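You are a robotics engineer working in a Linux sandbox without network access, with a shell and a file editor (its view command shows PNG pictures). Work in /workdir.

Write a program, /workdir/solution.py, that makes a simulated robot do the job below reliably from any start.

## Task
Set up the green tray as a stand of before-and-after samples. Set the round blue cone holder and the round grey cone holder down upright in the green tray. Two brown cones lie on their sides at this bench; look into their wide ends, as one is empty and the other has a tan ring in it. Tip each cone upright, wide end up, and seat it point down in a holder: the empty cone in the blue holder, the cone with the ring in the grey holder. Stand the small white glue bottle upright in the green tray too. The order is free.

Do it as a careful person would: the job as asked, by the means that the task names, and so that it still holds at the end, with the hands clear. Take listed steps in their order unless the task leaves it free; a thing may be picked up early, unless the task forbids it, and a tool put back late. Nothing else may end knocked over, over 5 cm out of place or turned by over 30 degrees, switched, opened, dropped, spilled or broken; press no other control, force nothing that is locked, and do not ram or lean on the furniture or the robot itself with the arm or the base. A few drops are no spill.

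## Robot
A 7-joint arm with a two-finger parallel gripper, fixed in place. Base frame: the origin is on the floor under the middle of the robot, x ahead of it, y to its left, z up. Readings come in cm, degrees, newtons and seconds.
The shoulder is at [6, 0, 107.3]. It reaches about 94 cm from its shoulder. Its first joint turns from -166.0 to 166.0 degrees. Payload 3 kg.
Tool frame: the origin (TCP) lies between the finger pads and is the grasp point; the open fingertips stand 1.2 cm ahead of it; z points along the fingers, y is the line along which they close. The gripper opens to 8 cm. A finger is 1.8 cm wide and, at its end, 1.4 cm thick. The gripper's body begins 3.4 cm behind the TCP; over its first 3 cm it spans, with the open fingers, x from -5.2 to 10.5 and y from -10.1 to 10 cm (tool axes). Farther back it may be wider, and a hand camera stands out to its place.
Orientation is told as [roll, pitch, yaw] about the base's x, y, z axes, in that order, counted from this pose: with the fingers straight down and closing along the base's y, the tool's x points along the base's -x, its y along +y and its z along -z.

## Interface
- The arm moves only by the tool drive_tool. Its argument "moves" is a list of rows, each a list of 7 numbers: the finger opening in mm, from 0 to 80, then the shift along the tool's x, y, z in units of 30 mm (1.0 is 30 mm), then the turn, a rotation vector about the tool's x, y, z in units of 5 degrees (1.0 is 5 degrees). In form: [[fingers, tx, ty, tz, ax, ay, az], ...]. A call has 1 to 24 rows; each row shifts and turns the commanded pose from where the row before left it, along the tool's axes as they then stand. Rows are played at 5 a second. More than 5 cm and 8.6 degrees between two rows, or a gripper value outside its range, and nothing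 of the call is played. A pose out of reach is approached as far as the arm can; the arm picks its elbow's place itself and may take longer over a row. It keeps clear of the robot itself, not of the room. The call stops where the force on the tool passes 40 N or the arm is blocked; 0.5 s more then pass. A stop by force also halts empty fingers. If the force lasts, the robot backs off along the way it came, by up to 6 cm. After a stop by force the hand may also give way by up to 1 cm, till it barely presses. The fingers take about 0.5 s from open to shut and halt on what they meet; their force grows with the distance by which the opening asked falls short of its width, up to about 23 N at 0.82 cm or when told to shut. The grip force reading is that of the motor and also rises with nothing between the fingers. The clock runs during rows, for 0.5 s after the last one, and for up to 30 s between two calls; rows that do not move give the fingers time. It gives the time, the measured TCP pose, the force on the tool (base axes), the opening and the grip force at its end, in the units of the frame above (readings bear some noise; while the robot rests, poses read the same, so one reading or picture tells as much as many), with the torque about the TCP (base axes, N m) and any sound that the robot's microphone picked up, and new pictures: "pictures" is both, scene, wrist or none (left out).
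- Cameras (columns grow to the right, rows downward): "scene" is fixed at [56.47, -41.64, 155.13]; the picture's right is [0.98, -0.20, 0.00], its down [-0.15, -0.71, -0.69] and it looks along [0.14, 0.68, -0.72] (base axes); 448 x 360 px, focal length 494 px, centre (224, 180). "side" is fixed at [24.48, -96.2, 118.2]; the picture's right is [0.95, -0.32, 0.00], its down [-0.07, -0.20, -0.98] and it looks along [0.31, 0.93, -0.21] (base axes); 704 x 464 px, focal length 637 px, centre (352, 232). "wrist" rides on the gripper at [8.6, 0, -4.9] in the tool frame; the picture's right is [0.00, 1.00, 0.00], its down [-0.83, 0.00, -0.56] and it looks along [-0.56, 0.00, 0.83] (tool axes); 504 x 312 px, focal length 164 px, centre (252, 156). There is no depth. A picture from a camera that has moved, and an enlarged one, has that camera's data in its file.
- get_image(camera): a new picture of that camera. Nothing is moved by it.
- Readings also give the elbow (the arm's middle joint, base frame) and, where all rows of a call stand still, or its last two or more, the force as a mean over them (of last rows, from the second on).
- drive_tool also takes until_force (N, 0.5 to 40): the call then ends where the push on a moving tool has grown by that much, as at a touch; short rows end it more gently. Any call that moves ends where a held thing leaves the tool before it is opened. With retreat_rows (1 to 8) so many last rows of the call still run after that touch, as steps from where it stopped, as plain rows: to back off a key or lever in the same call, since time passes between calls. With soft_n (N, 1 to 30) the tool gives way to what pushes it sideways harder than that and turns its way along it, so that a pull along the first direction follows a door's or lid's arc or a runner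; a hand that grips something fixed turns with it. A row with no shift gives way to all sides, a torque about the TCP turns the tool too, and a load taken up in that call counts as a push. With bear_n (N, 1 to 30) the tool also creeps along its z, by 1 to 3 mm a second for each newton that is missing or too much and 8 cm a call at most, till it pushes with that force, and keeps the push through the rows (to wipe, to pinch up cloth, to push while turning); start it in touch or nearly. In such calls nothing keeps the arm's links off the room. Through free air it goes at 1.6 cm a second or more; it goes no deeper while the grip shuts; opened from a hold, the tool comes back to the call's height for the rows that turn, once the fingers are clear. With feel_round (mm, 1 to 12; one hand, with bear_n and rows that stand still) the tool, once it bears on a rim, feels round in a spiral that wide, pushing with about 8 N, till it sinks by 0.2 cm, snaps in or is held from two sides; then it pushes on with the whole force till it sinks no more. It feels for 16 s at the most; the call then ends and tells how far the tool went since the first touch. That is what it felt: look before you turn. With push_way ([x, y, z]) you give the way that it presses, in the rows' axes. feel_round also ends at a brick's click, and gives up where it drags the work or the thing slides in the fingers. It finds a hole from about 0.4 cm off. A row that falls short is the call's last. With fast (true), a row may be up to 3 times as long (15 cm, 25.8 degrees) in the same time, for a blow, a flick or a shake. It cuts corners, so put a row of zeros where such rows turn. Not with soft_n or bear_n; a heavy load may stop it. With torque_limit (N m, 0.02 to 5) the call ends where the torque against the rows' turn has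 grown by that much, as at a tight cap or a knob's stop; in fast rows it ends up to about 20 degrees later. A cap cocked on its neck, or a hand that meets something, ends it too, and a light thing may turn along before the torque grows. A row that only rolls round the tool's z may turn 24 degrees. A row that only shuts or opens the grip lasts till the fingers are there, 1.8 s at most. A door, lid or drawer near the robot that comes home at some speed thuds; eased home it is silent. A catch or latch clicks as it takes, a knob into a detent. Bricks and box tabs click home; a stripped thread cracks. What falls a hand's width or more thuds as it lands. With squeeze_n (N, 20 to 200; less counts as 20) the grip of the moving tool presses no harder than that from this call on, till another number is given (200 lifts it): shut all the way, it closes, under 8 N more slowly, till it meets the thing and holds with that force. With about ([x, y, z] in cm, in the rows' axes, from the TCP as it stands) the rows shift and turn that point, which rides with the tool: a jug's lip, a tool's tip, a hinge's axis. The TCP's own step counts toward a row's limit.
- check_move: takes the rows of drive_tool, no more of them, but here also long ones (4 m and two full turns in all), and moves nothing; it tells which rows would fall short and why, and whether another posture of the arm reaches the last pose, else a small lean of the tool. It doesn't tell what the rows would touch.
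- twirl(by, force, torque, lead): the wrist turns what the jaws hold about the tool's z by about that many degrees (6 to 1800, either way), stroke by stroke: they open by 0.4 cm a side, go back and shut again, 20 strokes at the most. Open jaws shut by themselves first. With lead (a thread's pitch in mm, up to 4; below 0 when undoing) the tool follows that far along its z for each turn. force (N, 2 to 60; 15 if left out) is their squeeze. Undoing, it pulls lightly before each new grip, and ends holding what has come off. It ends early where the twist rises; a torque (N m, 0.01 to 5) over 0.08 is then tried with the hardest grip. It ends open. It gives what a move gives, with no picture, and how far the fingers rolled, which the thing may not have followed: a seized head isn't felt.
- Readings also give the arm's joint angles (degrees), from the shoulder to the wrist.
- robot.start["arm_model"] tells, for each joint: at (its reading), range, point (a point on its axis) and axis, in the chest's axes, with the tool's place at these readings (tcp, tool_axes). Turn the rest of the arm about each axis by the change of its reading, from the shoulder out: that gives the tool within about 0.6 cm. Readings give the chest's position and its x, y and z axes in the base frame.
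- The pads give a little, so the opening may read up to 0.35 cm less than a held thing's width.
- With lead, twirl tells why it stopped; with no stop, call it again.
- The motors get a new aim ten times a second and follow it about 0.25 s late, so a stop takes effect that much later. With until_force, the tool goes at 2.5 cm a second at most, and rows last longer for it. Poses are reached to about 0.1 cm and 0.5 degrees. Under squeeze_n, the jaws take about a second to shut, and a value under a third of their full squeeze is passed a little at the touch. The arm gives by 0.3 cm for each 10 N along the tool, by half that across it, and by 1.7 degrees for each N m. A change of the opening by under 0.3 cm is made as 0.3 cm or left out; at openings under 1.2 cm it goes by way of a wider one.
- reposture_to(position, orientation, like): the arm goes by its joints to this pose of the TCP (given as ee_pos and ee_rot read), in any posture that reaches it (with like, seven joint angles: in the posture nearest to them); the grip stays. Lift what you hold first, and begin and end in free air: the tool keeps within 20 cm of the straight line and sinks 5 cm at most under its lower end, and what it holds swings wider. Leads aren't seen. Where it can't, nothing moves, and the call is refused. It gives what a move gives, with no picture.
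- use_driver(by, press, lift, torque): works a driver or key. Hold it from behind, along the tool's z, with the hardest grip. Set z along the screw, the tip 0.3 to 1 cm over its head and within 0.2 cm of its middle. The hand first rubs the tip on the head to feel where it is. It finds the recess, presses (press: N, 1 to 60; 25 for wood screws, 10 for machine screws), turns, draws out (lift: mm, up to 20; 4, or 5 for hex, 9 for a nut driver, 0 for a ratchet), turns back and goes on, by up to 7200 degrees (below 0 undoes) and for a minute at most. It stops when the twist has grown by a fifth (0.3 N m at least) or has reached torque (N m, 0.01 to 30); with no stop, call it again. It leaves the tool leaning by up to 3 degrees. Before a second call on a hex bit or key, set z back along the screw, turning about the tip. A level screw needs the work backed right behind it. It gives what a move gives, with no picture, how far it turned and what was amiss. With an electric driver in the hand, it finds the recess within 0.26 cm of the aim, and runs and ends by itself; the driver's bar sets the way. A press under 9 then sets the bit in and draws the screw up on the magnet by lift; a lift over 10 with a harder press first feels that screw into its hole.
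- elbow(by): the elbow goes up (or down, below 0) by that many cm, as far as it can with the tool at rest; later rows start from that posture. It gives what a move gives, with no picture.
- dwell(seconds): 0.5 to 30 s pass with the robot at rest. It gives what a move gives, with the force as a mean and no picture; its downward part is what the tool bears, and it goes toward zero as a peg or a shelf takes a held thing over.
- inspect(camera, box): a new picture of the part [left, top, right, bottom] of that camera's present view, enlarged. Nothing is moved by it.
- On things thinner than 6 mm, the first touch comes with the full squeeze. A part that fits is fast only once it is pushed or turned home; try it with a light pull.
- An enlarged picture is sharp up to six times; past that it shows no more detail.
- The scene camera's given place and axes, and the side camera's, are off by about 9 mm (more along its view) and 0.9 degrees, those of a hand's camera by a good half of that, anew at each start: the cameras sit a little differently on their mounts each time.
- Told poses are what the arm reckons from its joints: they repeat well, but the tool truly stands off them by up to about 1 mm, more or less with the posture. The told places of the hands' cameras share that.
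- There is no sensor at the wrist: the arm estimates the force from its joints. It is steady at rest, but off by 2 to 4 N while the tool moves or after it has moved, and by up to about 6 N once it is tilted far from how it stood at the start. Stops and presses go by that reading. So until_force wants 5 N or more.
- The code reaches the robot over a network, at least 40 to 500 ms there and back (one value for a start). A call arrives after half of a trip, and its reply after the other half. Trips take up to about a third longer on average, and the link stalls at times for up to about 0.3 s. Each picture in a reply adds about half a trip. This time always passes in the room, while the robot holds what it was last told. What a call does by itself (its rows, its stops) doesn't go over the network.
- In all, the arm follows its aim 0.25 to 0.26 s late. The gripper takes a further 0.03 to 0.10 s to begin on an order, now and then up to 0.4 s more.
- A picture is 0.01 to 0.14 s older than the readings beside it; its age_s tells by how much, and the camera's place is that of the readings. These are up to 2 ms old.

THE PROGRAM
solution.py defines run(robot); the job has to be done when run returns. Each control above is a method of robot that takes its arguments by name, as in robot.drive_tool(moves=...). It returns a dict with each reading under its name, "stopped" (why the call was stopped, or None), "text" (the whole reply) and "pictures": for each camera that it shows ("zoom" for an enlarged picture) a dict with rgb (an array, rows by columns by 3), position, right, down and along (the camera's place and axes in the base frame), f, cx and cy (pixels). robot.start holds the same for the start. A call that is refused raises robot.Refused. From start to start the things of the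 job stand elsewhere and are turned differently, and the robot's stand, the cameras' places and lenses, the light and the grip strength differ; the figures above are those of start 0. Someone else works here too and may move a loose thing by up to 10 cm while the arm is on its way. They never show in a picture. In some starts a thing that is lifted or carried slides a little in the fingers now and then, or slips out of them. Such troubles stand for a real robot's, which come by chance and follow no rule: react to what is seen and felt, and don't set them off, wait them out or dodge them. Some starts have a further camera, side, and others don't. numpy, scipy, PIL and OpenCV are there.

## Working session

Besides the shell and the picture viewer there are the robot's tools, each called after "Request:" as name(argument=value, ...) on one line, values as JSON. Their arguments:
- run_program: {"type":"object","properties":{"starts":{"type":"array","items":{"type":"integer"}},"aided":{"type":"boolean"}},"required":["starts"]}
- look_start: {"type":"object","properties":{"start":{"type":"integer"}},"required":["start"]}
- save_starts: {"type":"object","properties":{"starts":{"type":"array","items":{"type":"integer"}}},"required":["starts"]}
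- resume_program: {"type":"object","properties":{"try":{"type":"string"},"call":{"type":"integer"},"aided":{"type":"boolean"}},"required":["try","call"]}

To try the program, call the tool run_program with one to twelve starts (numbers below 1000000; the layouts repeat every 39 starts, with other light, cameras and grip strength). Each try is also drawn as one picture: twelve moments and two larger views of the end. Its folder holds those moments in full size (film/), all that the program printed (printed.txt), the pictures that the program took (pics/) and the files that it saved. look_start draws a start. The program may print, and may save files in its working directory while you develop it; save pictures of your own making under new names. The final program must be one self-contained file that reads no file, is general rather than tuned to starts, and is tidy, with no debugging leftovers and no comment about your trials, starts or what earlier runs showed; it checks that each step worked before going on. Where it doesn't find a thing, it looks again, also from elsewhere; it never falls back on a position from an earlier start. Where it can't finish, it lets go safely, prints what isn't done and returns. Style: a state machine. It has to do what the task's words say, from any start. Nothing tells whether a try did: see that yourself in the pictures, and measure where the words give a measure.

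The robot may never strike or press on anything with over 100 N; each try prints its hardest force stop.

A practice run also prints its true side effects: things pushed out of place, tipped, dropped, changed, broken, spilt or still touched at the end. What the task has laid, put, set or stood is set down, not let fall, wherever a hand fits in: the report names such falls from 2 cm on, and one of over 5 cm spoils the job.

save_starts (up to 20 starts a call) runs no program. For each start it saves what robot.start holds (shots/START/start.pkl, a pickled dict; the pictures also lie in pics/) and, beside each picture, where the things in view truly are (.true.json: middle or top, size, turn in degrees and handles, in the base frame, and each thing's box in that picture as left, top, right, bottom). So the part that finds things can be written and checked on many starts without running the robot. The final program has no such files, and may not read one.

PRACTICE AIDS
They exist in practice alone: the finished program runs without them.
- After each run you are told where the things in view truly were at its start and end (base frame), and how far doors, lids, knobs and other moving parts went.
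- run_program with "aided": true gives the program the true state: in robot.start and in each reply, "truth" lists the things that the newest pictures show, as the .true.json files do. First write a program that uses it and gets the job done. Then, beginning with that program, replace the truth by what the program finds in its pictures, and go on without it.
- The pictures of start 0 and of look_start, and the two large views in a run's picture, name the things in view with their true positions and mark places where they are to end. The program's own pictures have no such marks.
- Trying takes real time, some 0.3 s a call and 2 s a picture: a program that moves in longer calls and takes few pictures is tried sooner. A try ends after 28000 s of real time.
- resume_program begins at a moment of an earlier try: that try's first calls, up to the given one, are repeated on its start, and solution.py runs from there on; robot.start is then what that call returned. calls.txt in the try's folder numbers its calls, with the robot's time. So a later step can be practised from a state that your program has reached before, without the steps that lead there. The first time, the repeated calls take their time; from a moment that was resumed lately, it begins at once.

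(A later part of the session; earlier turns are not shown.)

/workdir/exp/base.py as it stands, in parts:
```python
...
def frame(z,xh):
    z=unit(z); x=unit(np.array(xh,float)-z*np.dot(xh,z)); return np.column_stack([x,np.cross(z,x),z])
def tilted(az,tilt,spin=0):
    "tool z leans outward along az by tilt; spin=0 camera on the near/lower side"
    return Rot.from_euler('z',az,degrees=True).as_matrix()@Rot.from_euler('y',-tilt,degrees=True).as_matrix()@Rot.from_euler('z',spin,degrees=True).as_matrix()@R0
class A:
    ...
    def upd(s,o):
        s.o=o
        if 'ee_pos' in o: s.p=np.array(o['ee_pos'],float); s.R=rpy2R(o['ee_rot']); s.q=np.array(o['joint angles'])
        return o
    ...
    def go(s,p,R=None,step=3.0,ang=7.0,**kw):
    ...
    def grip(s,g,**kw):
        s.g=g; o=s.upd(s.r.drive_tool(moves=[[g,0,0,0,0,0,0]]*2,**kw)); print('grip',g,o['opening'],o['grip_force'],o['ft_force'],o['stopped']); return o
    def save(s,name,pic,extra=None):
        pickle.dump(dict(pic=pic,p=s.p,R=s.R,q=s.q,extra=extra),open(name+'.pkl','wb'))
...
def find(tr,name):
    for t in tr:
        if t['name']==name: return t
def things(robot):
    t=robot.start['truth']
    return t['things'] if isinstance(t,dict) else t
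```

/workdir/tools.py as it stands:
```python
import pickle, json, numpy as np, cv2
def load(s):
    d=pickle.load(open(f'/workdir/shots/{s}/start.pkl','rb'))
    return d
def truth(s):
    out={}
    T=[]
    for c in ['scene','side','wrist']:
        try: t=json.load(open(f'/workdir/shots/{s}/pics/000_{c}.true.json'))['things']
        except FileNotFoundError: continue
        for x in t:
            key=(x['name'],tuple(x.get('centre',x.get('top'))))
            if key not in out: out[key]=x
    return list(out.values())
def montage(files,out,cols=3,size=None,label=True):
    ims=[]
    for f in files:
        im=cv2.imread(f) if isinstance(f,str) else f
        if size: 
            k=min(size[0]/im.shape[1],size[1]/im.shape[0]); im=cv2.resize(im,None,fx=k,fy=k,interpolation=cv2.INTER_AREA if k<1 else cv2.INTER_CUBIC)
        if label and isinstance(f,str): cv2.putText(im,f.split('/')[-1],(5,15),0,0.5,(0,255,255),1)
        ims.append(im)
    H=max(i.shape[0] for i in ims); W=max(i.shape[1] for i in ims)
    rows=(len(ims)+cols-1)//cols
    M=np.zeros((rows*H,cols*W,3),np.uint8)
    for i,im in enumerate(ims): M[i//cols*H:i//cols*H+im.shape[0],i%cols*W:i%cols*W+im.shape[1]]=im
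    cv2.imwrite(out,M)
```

View /workdir/v/a.png

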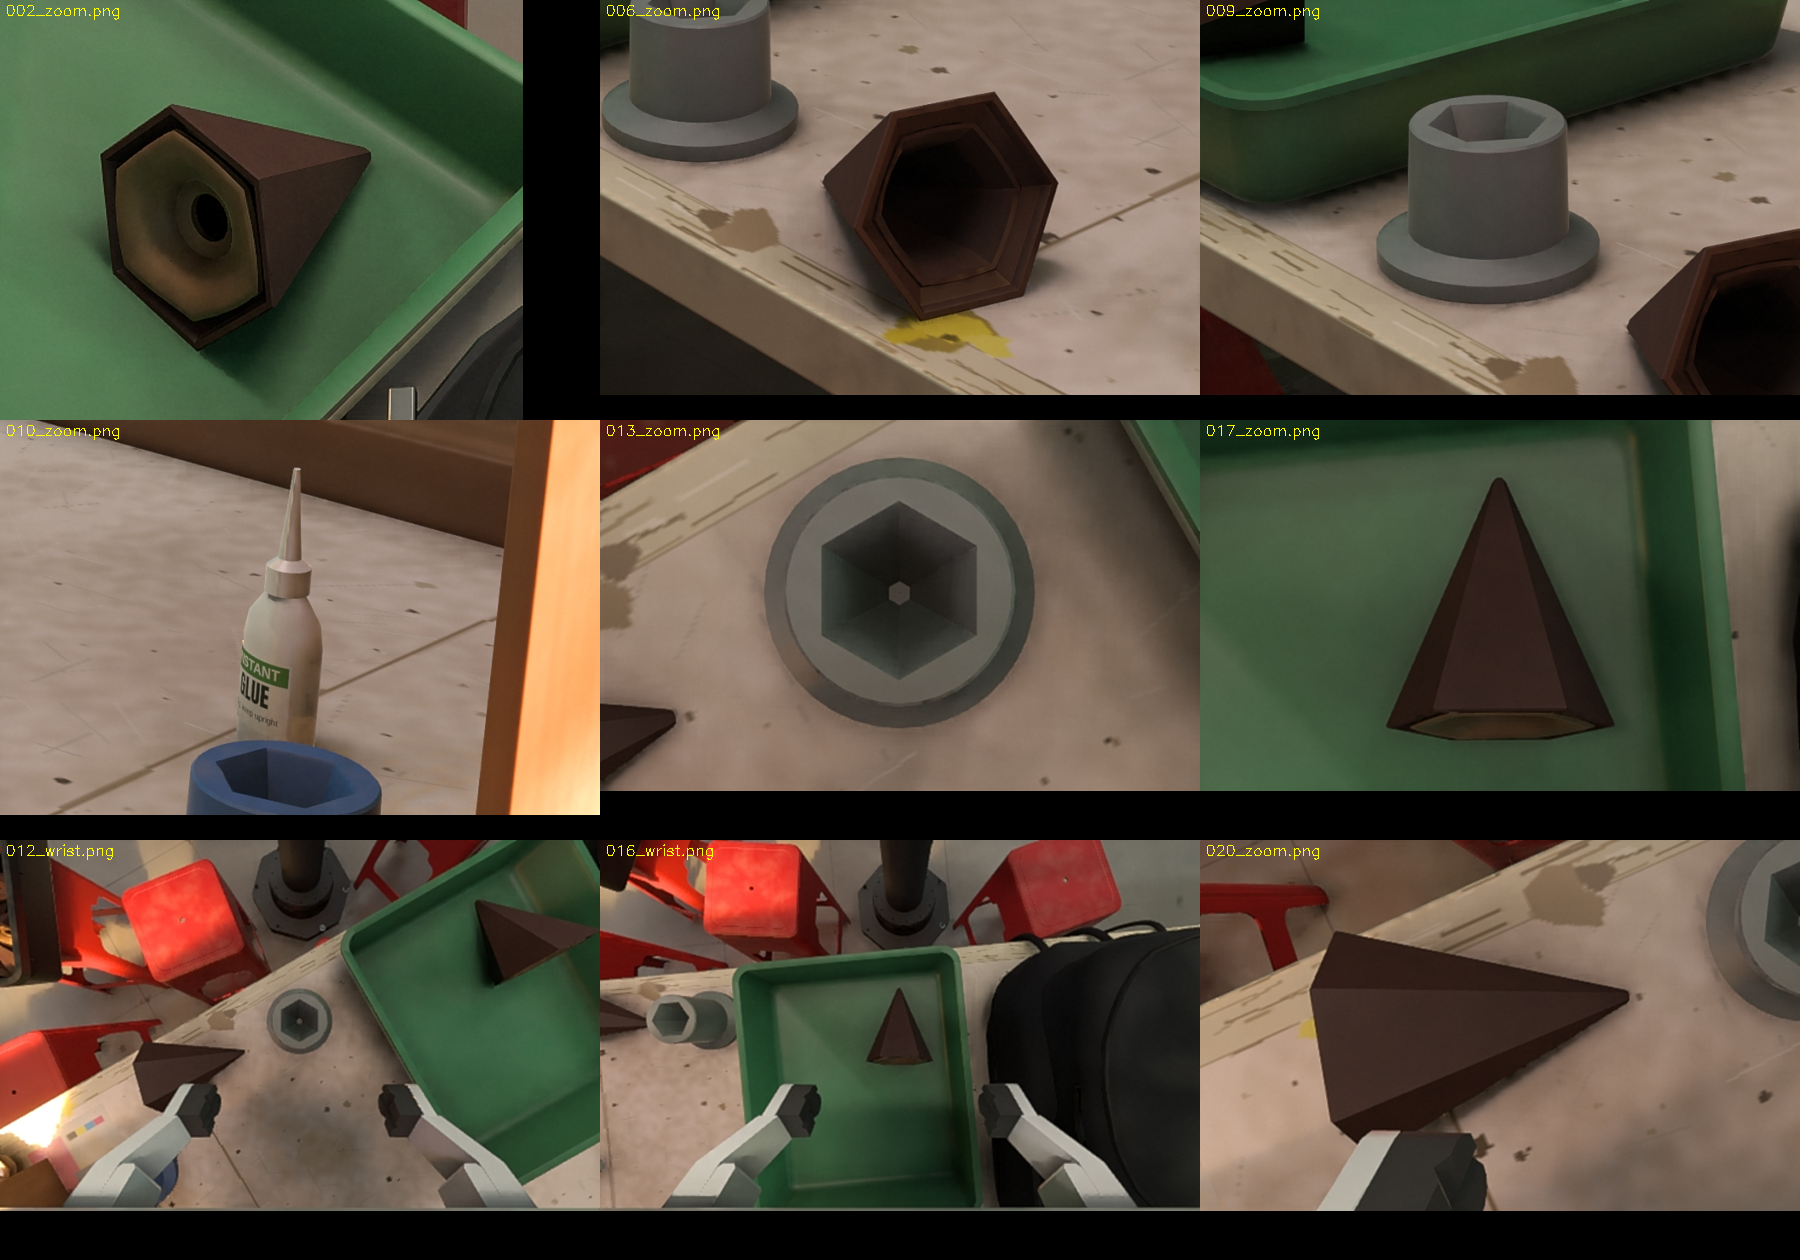

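```bash
cd /workdir; cat > exp/e2.py <<'E'
def run(robot):
    a=A(robot)
    pic=robot.start['pictures']['side']; C=pic['position']
    X=np.array([42.,35,102]); d=X-C; az=np.degrees(np.arctan2(d[1],d[0]))
    print(az)
    def zz(X,rad,name):
        d=np.array(X)-pic['position']; z=d@pic['along']
        u=pic['cx']+pic['f']*(d@pic['right'])/z; v=pic['cy']+pic['f']*(d@pic['down'])/z; r=pic['f']*rad/z
        print(u,v,r)
        o=robot.inspect(camera='side',box=[int(max(0,u-1.5*r)),int(max(0,v-r)),int(min(704,u+1.5*r)),int(min(464,v+r))]); a.save(name,o['pictures']['zoom'])
    for k,y in enumerate([az-180,az-90,az]):
        a.go(X,tilted(y,0))
        zz(X+[0,0,5],8,f'hand{k}')
        zz(X+[0,0,1],3.5,f'fing{k}') if k==1 else None
    a.go(X+[0,0,-10],tilted(az-90,0)); zz(X+[0,0,5],18,'arm1')
    a.go(X+[0,0,-10],tilted(az-180,0)); zz(X+[0,0,5],18,'arm0')
    o=robot.inspect(camera='wrist',box=[100,170,404,312]); a.save('wfing',o['pictures']['zoom'])
    a.grip(30); 
    o=robot.inspect(camera='wrist',box=[180,180,324,270]); a.save('wfing30',o['pictures']['zoom'])
    zz(X+[0,0,-8],3.5,'fing30')
    a.grip(0); a.grip(0)
    o=robot.inspect(camera='wrist',box=[180,180,324,270]); a.save('wfing0',o['pictures']['zoom'])
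    print(a.o['text'])
E
cat exp/base.py exp/e2.py > solution.py
```

```text
(no output)
```

Request:
run_program(starts=[17], aided=true)

```text
start 17: the program ran to its end; ended at 18 s after 18 calls; force stops 0; side effects: none; picture: runs/004_start17/film.png
truly, at the start (base frame, cm): cone holder middle [58.9, 62.7, 77.6], turned 19.0 degrees; green packing tray top [13.0, 66.0, 75.4], turned 0.0 degrees; cone holder middle [33.0, 56.0, 77.6], turned 0.0 degrees; brown cone middle [45.2, 54.6, 76.8], turned 75.0 degrees; blue cone holder top [58.9, 62.7, 75.5], turned 19.0 degrees; finished cone middle [7.6, 58.7, 77.2], turned 175.0 degrees; grey cone holder top [33.0, 56.0, 75.5], turned 0.0 degrees; glue bottle middle [51.3, 74.1, 80.4], turned -21.0 degrees
truly, at the end (base frame, cm): cone holder middle [58.9, 62.7, 77.6], turned 19.0 degrees; green packing tray top [13.0, 66.0, 75.4], turned 0.0 degrees; cone holder middle [33.0, 56.0, 77.6], turned 0.0 degrees; brown cone middle [45.2, 54.6, 76.8], turned 75.0 degrees; blue cone holder top [58.9, 62.7, 75.5], turned 19.0 degrees; finished cone middle [7.6, 58.7, 77.2], turned 175.0 degrees; grey cone holder top [33.0, 56.0, 75.5], turned 0.0 degrees; glue bottle middle [51.3, 74.1, 80.4], turned -21.0 degrees; tan ring middle [74.6, 53.6, 75.8], turned 169.0 degrees; tan ring middle [74.0, 56.6, 77.1], turned -74.0 degrees; tan ring middle [73.6, 58.5, 77.5], turned -117.0 degrees
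150.31181326528403
go [ 42.  35. 102.] err [ 0.04  0.02 -0.01] 0.4 q [ 38.2  -4.2   6.  131.5   0.3  52.7  74. ] F [-0.2, -3.7, -1.5] open 8.01 t 1.6
230.39318616606496 103.55750683376601 87.84597103425884
go [ 42.  35. 102.] err [0.04 0.   0.02] 0.6 q [ 40.   -4.2   4.  131.5   0.7  52.8 -17.2] F [-1.5, -2.1, 0.1] open 8.01 t 4.8
230.39318616606496 103.55750683376601 87.84597103425884
232.4308062387967 147.55356841057127 37.78864296543467
go [ 42.  35. 102.] err [-0.04  0.01  0.  ] 0.3 q [  42.    -4.3    2.3  131.7    0.    52.6 -106.2] F [0.8, -2.6, 1.3] open 8.01 t 8.1
230.39318616606496 103.55750683376601 87.84597103425884
go [42. 35. 92.] err [0.01 0.01 0.  ] 0.4 q [ 40.9   5.6   3.2 136.5  -0.5  37.8 -15.3] F [-1.5, -1.5, -1.2] open 8.01 t 11.4
230.39318616606496 103.55750683376601 197.65343482708238
go [42. 35. 92.] err [0. 0. 0.] 0.3 q [ 44.6   5.6  -0.4 136.5   0.2  37.8  74.1] F [0.6, -1.0, -0.4] open 8.01 t 14.7
230.39318616606496 103.55750683376601 197.65343482708238
grip 30 2.95 0.1 [0.8, -1.1, -0.4] None
236.77485876226348 241.34985795099325 36.4157487886936
grip 0 0.0 17.7 [0.7, -0.9, -0.4] None
grip 0 0.0 18.4 [0.8, -0.9, -0.4] None
time_s: 18.2
ee_pos: [41.99, 35.01, 91.99]
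ee_rot: [0.0, 0.0, -29.5]
ft_force: [0.8, -0.9, -0.4]
mean force: [0.81, -1.02, -0.37]
wrist_torque: [0.12, 0.16, -0.13]
opening: 0.0
grip_force: 18.4
joint angles: [44.6, 5.6, -0.4, 136.5, 0.2, 37.8, 73.6]
elbow: [14.07, 7.91, 137.88]
joints allow a turn about the tool's z of: [40.0, -280.0]
chest position: [0.0, -0.01, 107.29]
chest axes: [[1.0, 0.0, 0.0], [0.0, 1.0, 0.0], [0.0, 0.0, 1.0]]
```

```bash
cd /workdir; cat >> tools.py <<'E'
def proj(pic,X):
    d=np.asarray(X,float)-pic['position']; z=d@pic['along']
    return np.stack([pic['cx']+pic['f']*(d@pic['right'])/z, pic['cy']+pic['f']*(d@pic['down'])/z],-1)
def planeview(pic,O,ex,ey,xr,yr,s,grid=1,lab=2):
    xs=np.arange(xr[0],xr[1],1/s); ys=np.arange(yr[0],yr[1],1/s)
    X=O+xs[None,:,None]*ex+ys[:,None,None]*ey
    uv=proj(pic,X).astype(np.float32)-0.5
    im=cv2.remap(np.ascontiguousarray(pic['rgb'][:,:,::-1]),uv[...,0],uv[...,1],cv2.INTER_CUBIC)
    if grid:
        ov=im.copy()
        for g in np.arange(np.ceil(xr[0]/grid)*grid,xr[1],grid):
            u=int(round((g-xr[0])*s)); cv2.line(ov,(u,0),(u,im.shape[0]),(0,255,255) if g==0 else (255,255,0),1)
        for g in np.arange(np.ceil(yr[0]/grid)*grid,yr[1],grid):
            v=int(round((g-yr[0])*s)); cv2.line(ov,(0,v),(im.shape[1],v),(0,255,255) if g==0 else (255,255,0),1)
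        im=cv2.addWeighted(im,0.75,ov,0.25,0)
        for g in np.arange(np.ceil(xr[0]/lab)*lab,xr[1],lab): cv2.putText(im,'%g'%g,(int((g-xr[0])*s)+1,10),0,0.4,(0,255,255),1)
        for g in np.arange(np.ceil(yr[0]/lab)*lab,yr[1],lab): cv2.putText(im,'%g'%g,(1,int((g-yr[0])*s)-1),0,0.4,(0,255,255),1)
    return im
def L(f): return pickle.load(open(f,'rb'))
E
python3 -c "
from tools import *
r='runs/004_start17/'
ims=[]
for n,ax,xr,yr,s in [('hand0',1,(-13,13),(-14,3),30),('hand1',0,(-13,13),(-14,3),30),('arm0',1,(-20,20),(-24,3),19),('arm1',0,(-20,20),(-24,3),19)]:
    d=L(r+n+'.pkl'); ims.append(planeview(d['pic'],d['p'],d['R'][:,ax],d['R'][:,2],xr,yr,s))
montage(ims,'v/a.png',2)
montage([L(r+n+'.pkl')['pic']['rgb'][:,:,::-1].copy() for n in ['hand2','fing1','fing30','wfing','wfing30','wfing0']],'v/b.png',3,(600,400))
"
```

```text
(no output)
```

View /workdir/v/a.png

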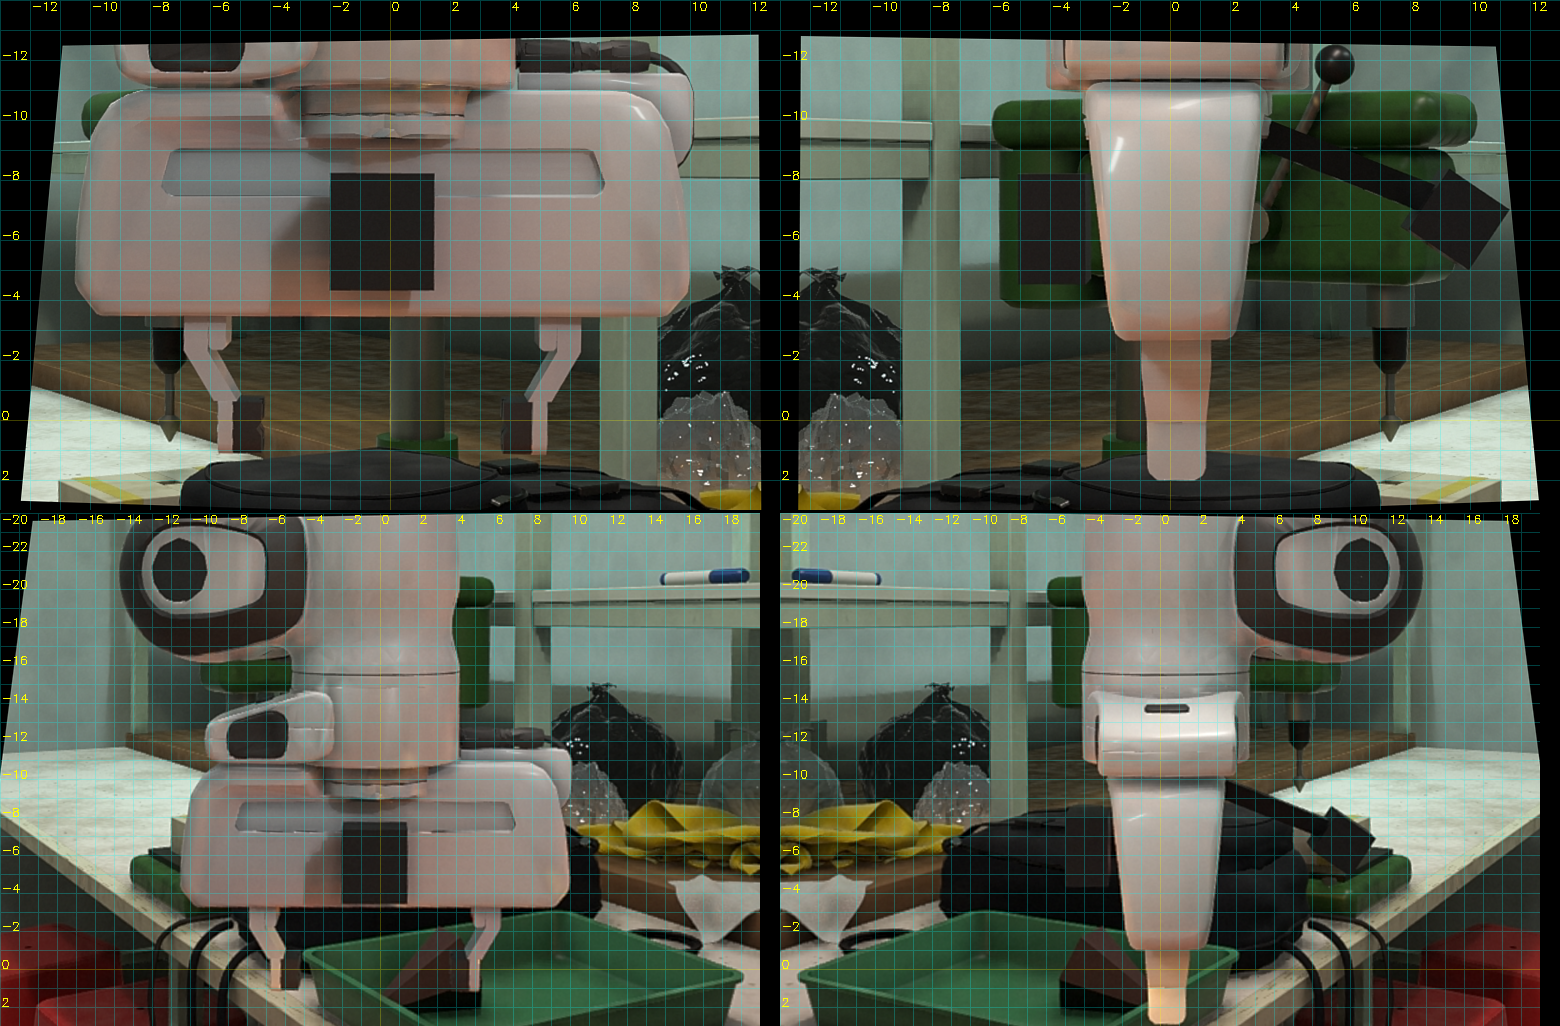

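View /workdir/v/b.png

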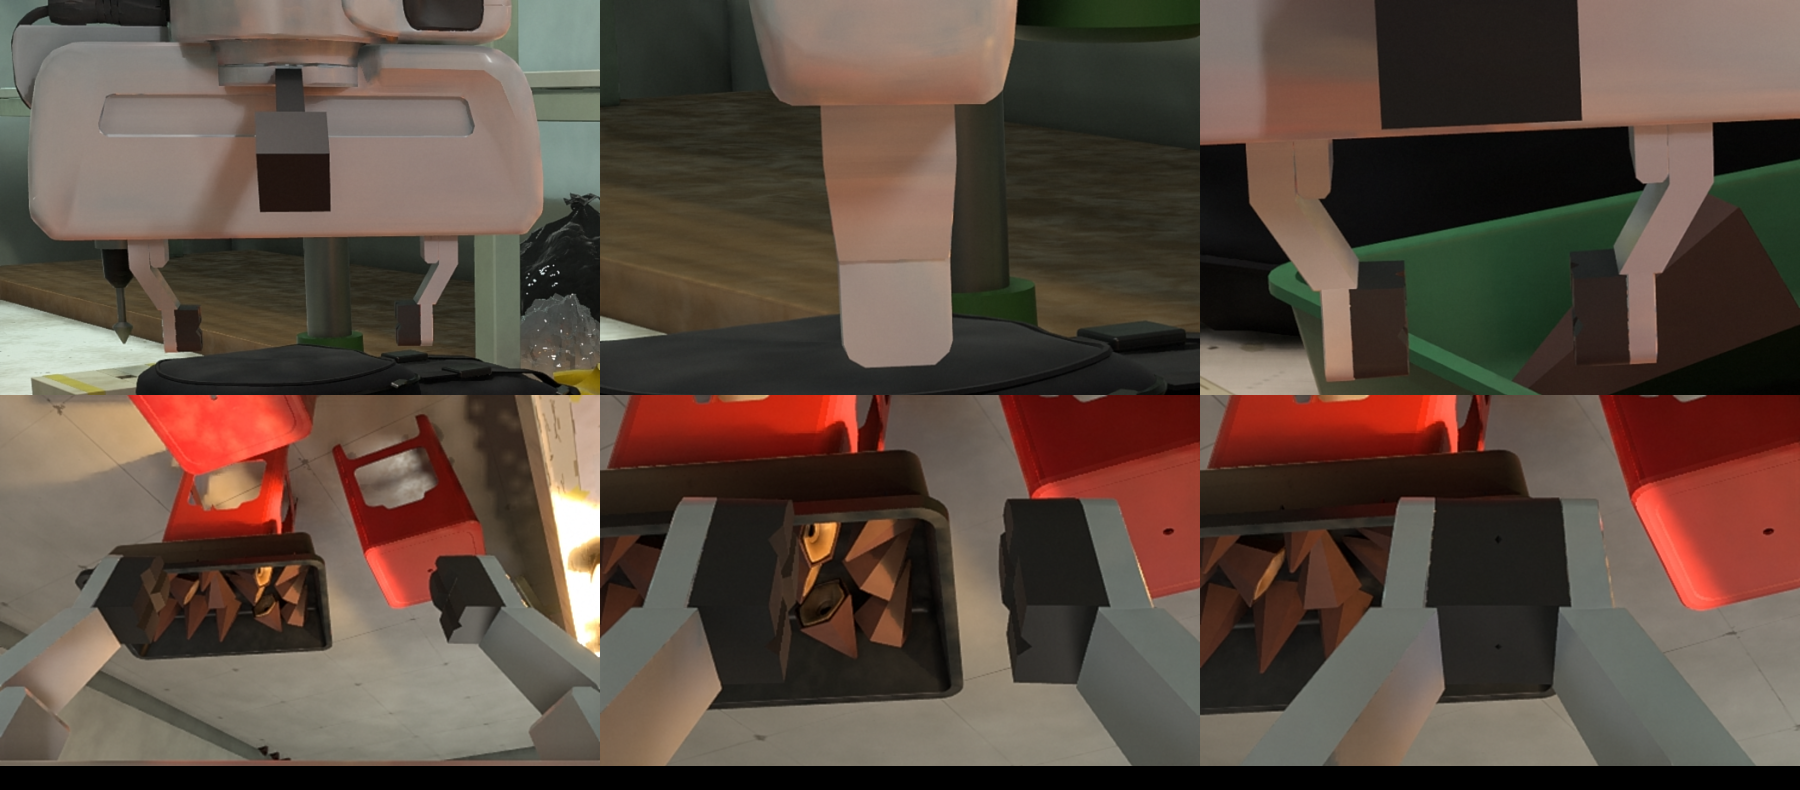

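```bash
cd /workdir; cat >> exp/base.py <<'E'
def coneframe(t,roll=0):
    c=np.array(t['centre'],float); ps=np.radians(t['yaw']-90); el=np.radians(90-t['tilt'])
    h=np.array([np.cos(ps),np.sin(ps),0]); a=h*np.cos(el)+np.array([0,0,np.sin(el)]); n=-h*np.sin(el)+np.array([0,0,np.cos(el)])
    n=Rot.from_rotvec(a*np.radians(roll)).apply(n)
    return c+4.95*a,a,n
def tr(a,name,cam='wrist'):
    o=a.r.get_image(camera=cam); t=[x for x in o['truth'] if x['name']==name]
    return t[0] if t else None
def rel(a,name,cam='scene'):
    t=tr(a,name,cam)
    if t is None: print('not seen',name); return
    print(name,t['centre'],t['yaw'],t['tilt'],'in tool',np.round(a.R.T@(np.array(t['centre'])-a.p),2)); return t
def zoomon(a,cam,X,rad):
    pic=a.r.start['pictures'][cam]; H,W=pic['rgb'].shape[:2]
    d=np.array(X)-pic['position']; z=d@pic['along']
    u=pic['cx']+pic['f']*(d@pic['right'])/z; v=pic['cy']+pic['f']*(d@pic['down'])/z; r=pic['f']*rad/z
    return a.r.inspect(camera=cam,box=[int(max(0,u-W/H*r)),int(max(0,v-r)),int(min(W,u+W/H*r)),int(min(H,v+r))])
E
cat > exp/e3.py <<'E'
def run(robot):
    a=A(robot); T=things(robot)
    t=find(T,'brown cone'); hold=np.array(find(T,'grey cone holder')['top']); hyaw=find(T,'grey cone holder')['yaw']
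    phi=np.radians(40)
    m,ax,n=coneframe(t,-30); print(m,ax,n)
    z=-(np.cos(phi)*ax+np.sin(phi)*n); x=-np.sin(phi)*ax+np.cos(phi)*n; R=frame(z,x)
    p=m+1.05*n-0.1*ax-0.28*z
    print('y',R[:,1],p)
    a.go(p-8*z+[0,0,4],R); a.go(p-4*z,R); a.go(p,R,step=1)
    zoomon(a,'side',p,8); a.pic('wrist')
    a.grip(0); a.grip(0); rel(a,'brown cone'); zoomon(a,'side',p,8); a.pic('wrist')
    a.go(p+[0,0,10],R,step=1.5); rel(a,'brown cone')
    ax_t=R.T@ax; m_t=R.T@(m-p)
    az=np.radians(90+hyaw)   # corner direction of the socket along its x axis?
    az=np.radians(120+hyaw)
    n2=np.array([-np.cos(az),-np.sin(az),0]); a2=np.array([0,0,1.])
    R2=frame(-(np.cos(phi)*a2+np.sin(phi)*n2),-np.sin(phi)*a2+np.cos(phi)*n2)
    m2=np.array([hold[0],hold[1],75+10.15]); p2=m2-R2@m_t
    a.go(p2+[0,0,8],R2); rel(a,'brown cone'); zoomon(a,'side',p2,9); a.pic('wrist')
    a.go(p2+[0,0,.3],R2,step=1,until_force=6); rel(a,'brown cone'); zoomon(a,'side',p2,9); a.pic('wrist')
    a.grip(80); rel(a,'brown cone')
    a.go(p2-5*R2[:,2],R2); rel(a,'brown cone'); zoomon(a,'side',p2-[0,0,3],7); a.pic('wrist')
    a.go(p2+[0,0,10],R2)
E
cat exp/base.py exp/e3.py > solution.py
```

```text
(no output)
```

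Request:
run_program(starts=[37], aided=true)

```text
start 37: the program ran to its end; ended at 32 s after 27 calls; force stops 0; side effects: none; picture: runs/005_start37/film.png
truly, at the start (base frame, cm): cone holder middle [38.3, 74.7, 77.6], turned -46.0 degrees; green packing tray top [13.0, 66.0, 75.4], turned 0.0 degrees; cone holder middle [33.0, 56.0, 77.6], turned 0.0 degrees; brown cone middle [45.2, 54.6, 76.8], turned 75.0 degrees; blue cone holder top [38.3, 74.7, 75.5], turned -46.0 degrees; finished cone middle [7.6, 58.7, 77.2], turned 175.0 degrees; grey cone holder top [33.0, 56.0, 75.5], turned 0.0 degrees; glue bottle middle [60.7, 71.1, 80.4], turned -140.0 degrees; green packing tray middle [13.0, 66.0, 77.5], turned 0.0 degrees
truly, at the end (base frame, cm): cone holder middle [38.3, 74.7, 77.6], turned -46.0 degrees; green packing tray top [13.0, 66.0, 75.4], turned 0.0 degrees; cone holder middle [33.0, 56.0, 77.6], turned 0.0 degrees; brown cone middle [45.2, 54.6, 76.8], turned 75.0 degrees; blue cone holder top [38.3, 74.7, 75.5], turned -46.0 degrees; finished cone middle [7.6, 58.7, 77.2], turned 175.0 degrees; grey cone holder top [33.0, 56.0, 75.5], turned 0.0 degrees; glue bottle middle [60.7, 71.1, 80.4], turned -140.0 degrees; green packing tray middle [13.0, 66.0, 77.5], turned 0.0 degrees; tan ring middle [73.6, 58.5, 77.5], turned -117.0 degrees; tan ring middle [74.0, 56.6, 77.1], turned -74.0 degrees
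[49.72083902 53.38864484 78.41156236] [ 0.91330081 -0.24471821  0.32556815] [-0.14293355  0.55593702  0.81884311]
y [ 0.38138121  0.79438468 -0.47275929] [49.64959958 54.04441816 79.45599854]
go [54.5 55.4 89.7] err [-4.55 -1.5   2.83] 7.9 q [ 45.7  70.8   0.2  25.4  15.8 113.1  75.6] F [-1.6, 3.0, 1.0] open 7.99 t 3.2
go [52.1 54.7 82.6] err [-2.12 -0.95  9.17] 7.2 q [4.560e+01 7.140e+01 1.000e-01 2.530e+01 1.590e+01 1.129e+02 7.600e+01] F [-1.8, 2.3, 3.1] open 7.99 t 4.3
go [49.6 54.  79.5] err [ 0.07 -0.32  9.32] 5.6 q [ 44.6  75.3   3.5  22.8  13.6 112.5  77.4] F [-2.0, 1.8, 2.6] open 7.99 t 5.9
grip 0 0.0 20.3 [-1.8, 2.0, 2.5] None
grip 0 0.0 19.9 [-1.8, 2.0, 2.6] None
brown cone [45.2, 54.6, 76.8] 75.0 71 in tool [-0.81  4.09 12.16]
go [49.6 54.  89.5] err [ 0.03 -0.43 -0.57] 4.8 q [ 44.3  74.4   3.8  24.4  13.9 112.2  77.7] F [-1.9, 0.3, 1.6] open 0.0 t 12.5
brown cone [45.2, 54.6, 76.8] 75.0 71 in tool [-0.92  4.29 12.16]
go [33.6 54.9 93.3] err [ 0.08  0.07 -0.04] 0.4 q [ -4.6  38.7  64.9 126.1   7.7  19.6 -77.5] F [-1.3, -0.1, 0.0] open 0.0 t 18.8
brown cone [45.2, 54.6, 76.8] 75.0 71 in tool [15.25 -9.66  8.73]
go [33.6 54.9 85.6] err [-0.04 -0.04  0.03] 0.4 q [  1.6  47.5  56.9 125.1   4.3  12.8 -80.3] F [-2.9, 2.4, 2.3] open 0.0 t 24.2
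brown cone [45.2, 54.6, 76.8] 75.0 71 in tool [10.3  -9.94  2.76]
grip 80 7.97 0.0 [-2.5, 2.0, 1.8] None
brown cone [45.2, 54.6, 76.8] 75.0 71 in tool [10.26 -9.95  2.77]
go [35.2 52.2 89.1] err [-0.01 -0.    0.04] 0.4 q [ -6.6  42.6  62.3 128.1   5.   17.7 -80.8] F [-0.2, 3.8, 0.3] open 7.97 t 29.1
brown cone [45.2, 54.6, 76.8] 75.0 71 in tool [10.13 -9.86  7.62]
go [33.6 54.9 95.3] err [0.02 0.07 0.04] 0.5 q [ -6.9  37.   67.7 125.8   7.2  22.2 -75.2] F [-0.9, 1.5, 0.0] open 7.97 t 32.0
```

```bash
cd /workdir; sed -i 's/coneframe(t,-30)/coneframe(t,30)/; s/az=np.radians(120+hyaw)/az=np.radians(60+hyaw)/' exp/e3.py; cat exp/base.py exp/e3.py > solution.py
```

```text
(no output)
```

Request:
run_program(starts=[37], aided=true)

```text
start 37: the program ran to its end; ended at 31 s after 27 calls; force stops 0; side effects: none; picture: runs/006_start37/film.png
truly, at the start (base frame, cm): cone holder middle [38.3, 74.7, 77.6], turned -46.0 degrees; green packing tray top [13.0, 66.0, 75.4], turned 0.0 degrees; cone holder middle [33.0, 56.0, 77.6], turned 0.0 degrees; brown cone middle [45.2, 54.6, 76.8], turned 75.0 degrees; blue cone holder top [38.3, 74.7, 75.5], turned -46.0 degrees; finished cone middle [7.6, 58.7, 77.2], turned 175.0 degrees; grey cone holder top [33.0, 56.0, 75.5], turned 0.0 degrees; glue bottle middle [60.7, 71.1, 80.4], turned -140.0 degrees; green packing tray middle [13.0, 66.0, 77.5], turned 0.0 degrees
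truly, at the end (base frame, cm): cone holder middle [38.3, 74.7, 77.6], turned -46.0 degrees; green packing tray top [13.0, 66.0, 75.4], turned 0.0 degrees; cone holder middle [33.0, 56.0, 77.6], turned 0.0 degrees; brown cone middle [33.0, 56.0, 80.4], turned 120.0 degrees; blue cone holder top [38.3, 74.7, 75.5], turned -46.0 degrees; finished cone middle [7.6, 58.7, 77.2], turned 175.0 degrees; grey cone holder top [33.0, 56.0, 75.5], turned 0.0 degrees; glue bottle middle [60.7, 71.1, 80.4], turned -140.0 degrees; green packing tray middle [13.0, 66.0, 77.5], turned 0.0 degrees; tan ring middle [73.6, 58.5, 77.5], turned -117.0 degrees
[49.72083902 53.38864484 78.41156236] [ 0.91330081 -0.24471821  0.32556815] [-0.40175259 -0.40998881  0.81884311]
y [0.06690652 0.87864792 0.47275929] [49.33125719 52.8563482  79.45599854]
go [52.9 49.2 89.7] err [-0.04  0.01 -0.02] 0.3 q [40.8 38.5 -3.8 91.2 46.5 65.   8.4] F [-2.7, 2.5, -0.6] open 7.99 t 3.1
go [51.1 51.1 82.6] err [ 0.02 -0.03  0.1 ] 0.4 q [41.6 45.1 -1.4 90.7 48.9 58.5  6.1] F [-0.9, 0.2, 0.7] open 7.99 t 4.5
go [49.3 52.9 79.5] err [-0.04 -0.01 -0.07] 0.1 q [42.9 48.7  0.1 89.7 49.8 55.3  5.5] F [-1.4, 0.7, 2.8] open 7.99 t 6.3
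grip 0 6.98 26.1 [-1.4, 2.0, 1.5] None
grip 0 6.98 25.7 [-1.2, 1.9, 1.2] None
brown cone [45.2, 54.6, 76.8] 75.0 72 in tool [2.28 0.02 4.66]
go [49.3 52.9 89.5] err [-0.04 -0.08 -0.09] 0.3 q [44.4 38.  -2.7 92.8 48.  61.8 10.9] F [0.4, 1.0, 0.9] open 6.98 t 13.8
brown cone [45.2, 54.6, 86.8] 75.0 72 in tool [2.28 0.11 4.63]
go [32.4 54.9 93.3] err [-0.06  0.08  0.02] 0.6 q [ 64.7  18.7   7.4 135.2  35.1 -16.8 -26.7] F [-0.7, -0.6, -0.2] open 6.98 t 17.7
brown cone [33.0, 56.2, 88.3] 120.0 0 in tool [2.2  0.04 4.67]
go [32.4 54.9 85.6] err [ 0.03 -0.03 -0.11] 0.3 q [ 56.9  31.   14.  133.1  26.6 -26.  -22.2] F [-2.3, 0.2, -1.4] open 6.98 t 23.2
brown cone [33.0, 56.0, 80.4] 120.0 0 in tool [2.29 0.07 4.67]
grip 80 7.99 0.0 [-1.9, 0.0, -0.8] None
brown cone [33.0, 56.0, 80.4] 120.0 0 in tool [2.31 0.06 4.68]
go [30.8 52.2 89.1] err [0.01 0.01 0.03] 0.2 q [ 56.1  22.1  15.5 140.9  27.6 -24.9 -21.2] F [-0.8, 1.7, -0.2] open 7.99 t 27.9
brown cone [33.0, 56.0, 80.4] 120.0 0 in tool [2.21 0.02 9.53]
go [32.4 54.9 95.3] err [ 0.06 -0.04 -0.03] 0.4 q [ 69.2  15.4   2.6 135.1  37.8 -12.6 -28.4] F [-1.7, 0.5, -0.3] open 7.99 t 30.8
```

```bash
cd /workdir; python3 -c "
from tools import *
import glob
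f=sorted(glob.glob('runs/006_start37/pics/*.png')); f=[x for x in f if 'scene' not in x and '000' not in x]; print(f)
montage(f,'v/a.png',4,(470,310))"
```

```text
['runs/006_start37/pics/005_zoom.png', 'runs/006_start37/pics/006_wrist.png', 'runs/006_start37/pics/010_zoom.png', 'runs/006_start37/pics/011_wrist.png', 'runs/006_start37/pics/016_zoom.png', 'runs/006_start37/pics/017_wrist.png', 'runs/006_start37/pics/021_zoom.png', 'runs/006_start37/pics/022_wrist.png', 'runs/006_start37/pics/027_zoom.png', 'runs/006_start37/pics/028_wrist.png']
```

View /workdir/v/a.png

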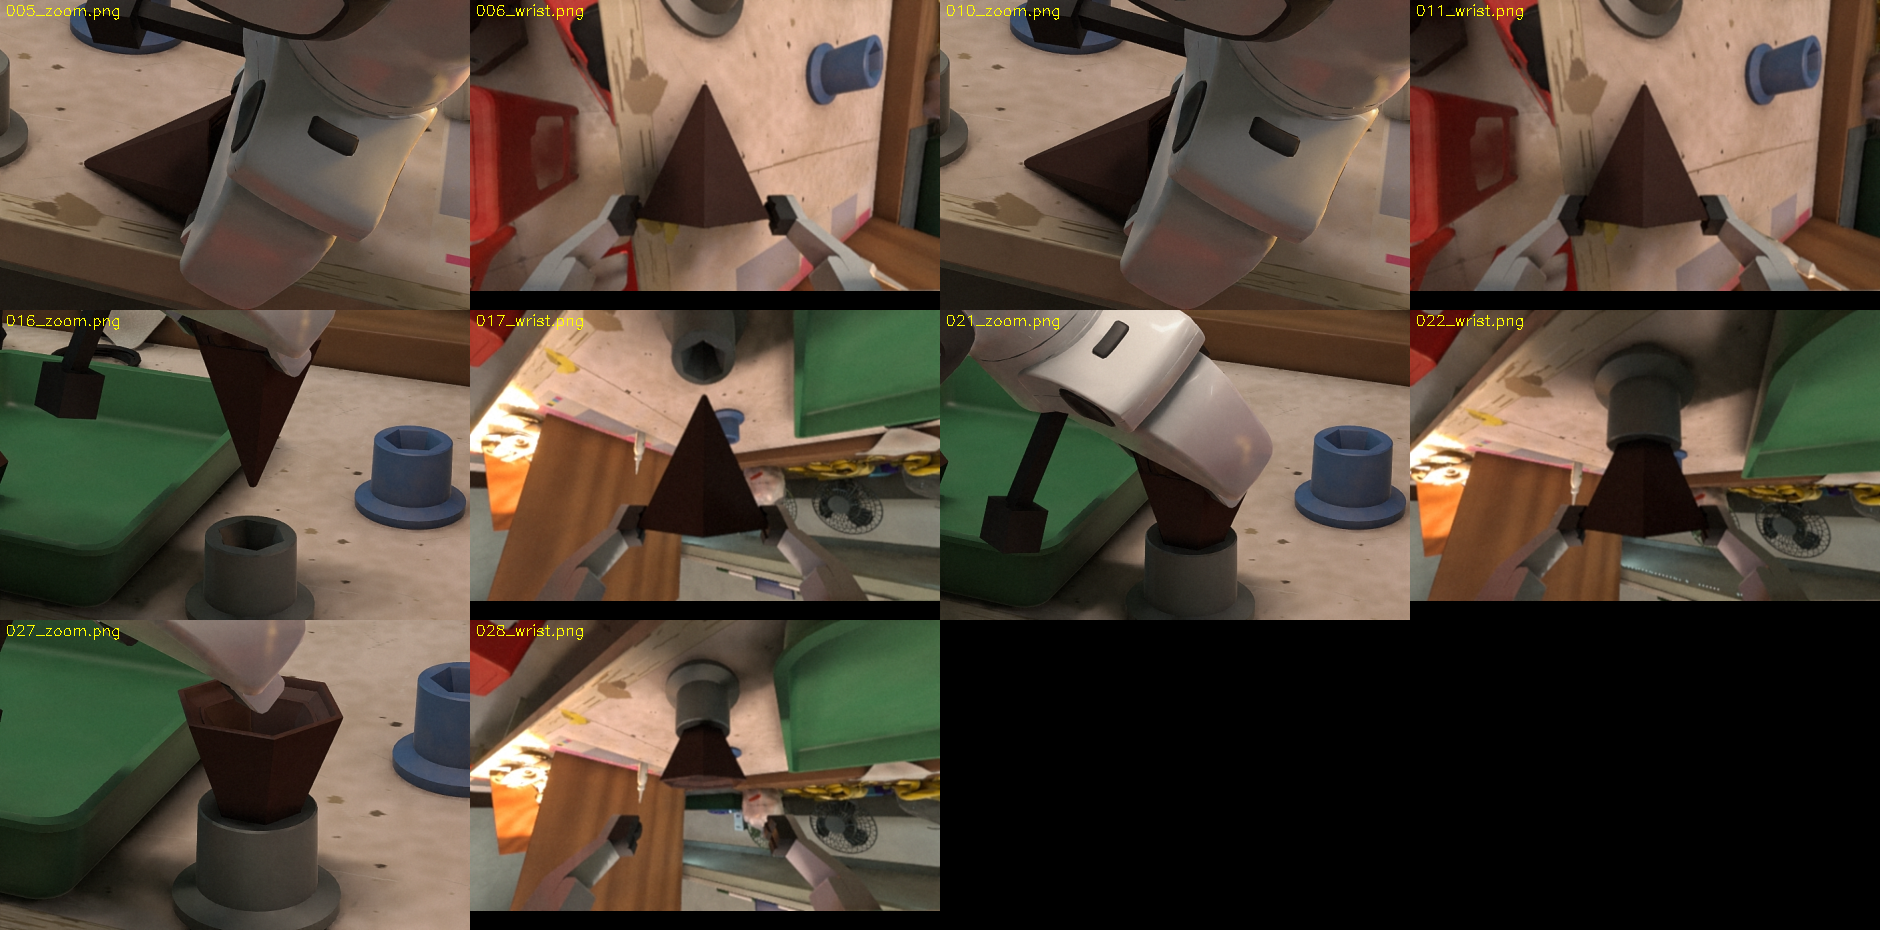

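```bash
cd /workdir; cat > exp/e4.py <<'E'
def run(robot):
    a=A(robot); T=things(robot)
    c=[t for t in T if t['name']=='green packing tray'][0]; c=np.array(c.get('top',c.get('centre')))
    az0=np.degrees(np.arctan2(c[1],c[0]-6))
    out={'start':robot.start,'views':[]}
    az=np.degrees(np.arctan2(a.p[1],a.p[0]-6))
    order=[az0,az0-19,az0-38]
    if abs(az-order[-1])<abs(az-order[0]): order=order[::-1]
    for k,z in enumerate(order):
        p=np.array([6+58*np.cos(np.radians(z)),58*np.sin(np.radians(z)),106.]); R=tilted(z,-8)
        rows=a.rows(p,R,4.5,8)+[[80,0,0,0,0,0,0]]*2
        while rows: a.upd(robot.drive_tool(moves=rows[:24])); rows=rows[24:]
        o=robot.get_image(camera='wrist'); v=dict(p=a.p,R=a.R,full=o['pictures']['wrist'],truth=o['truth'],keys=list(o))
        o=robot.inspect(camera='wrist',box=[126,70,378,226]); v['zoom']=o['pictures']['zoom']; v['keys2']=list(o)
        if k==1:
            o=robot.inspect(camera='wrist',box=[147,182,357,312]); v['fing']=o['pictures']['zoom']
        out['views'].append(v)
    pickle.dump(out,open('data.pkl','wb'))
E
cat exp/base.py exp/e4.py > solution.py
```

```text
(no output)
```

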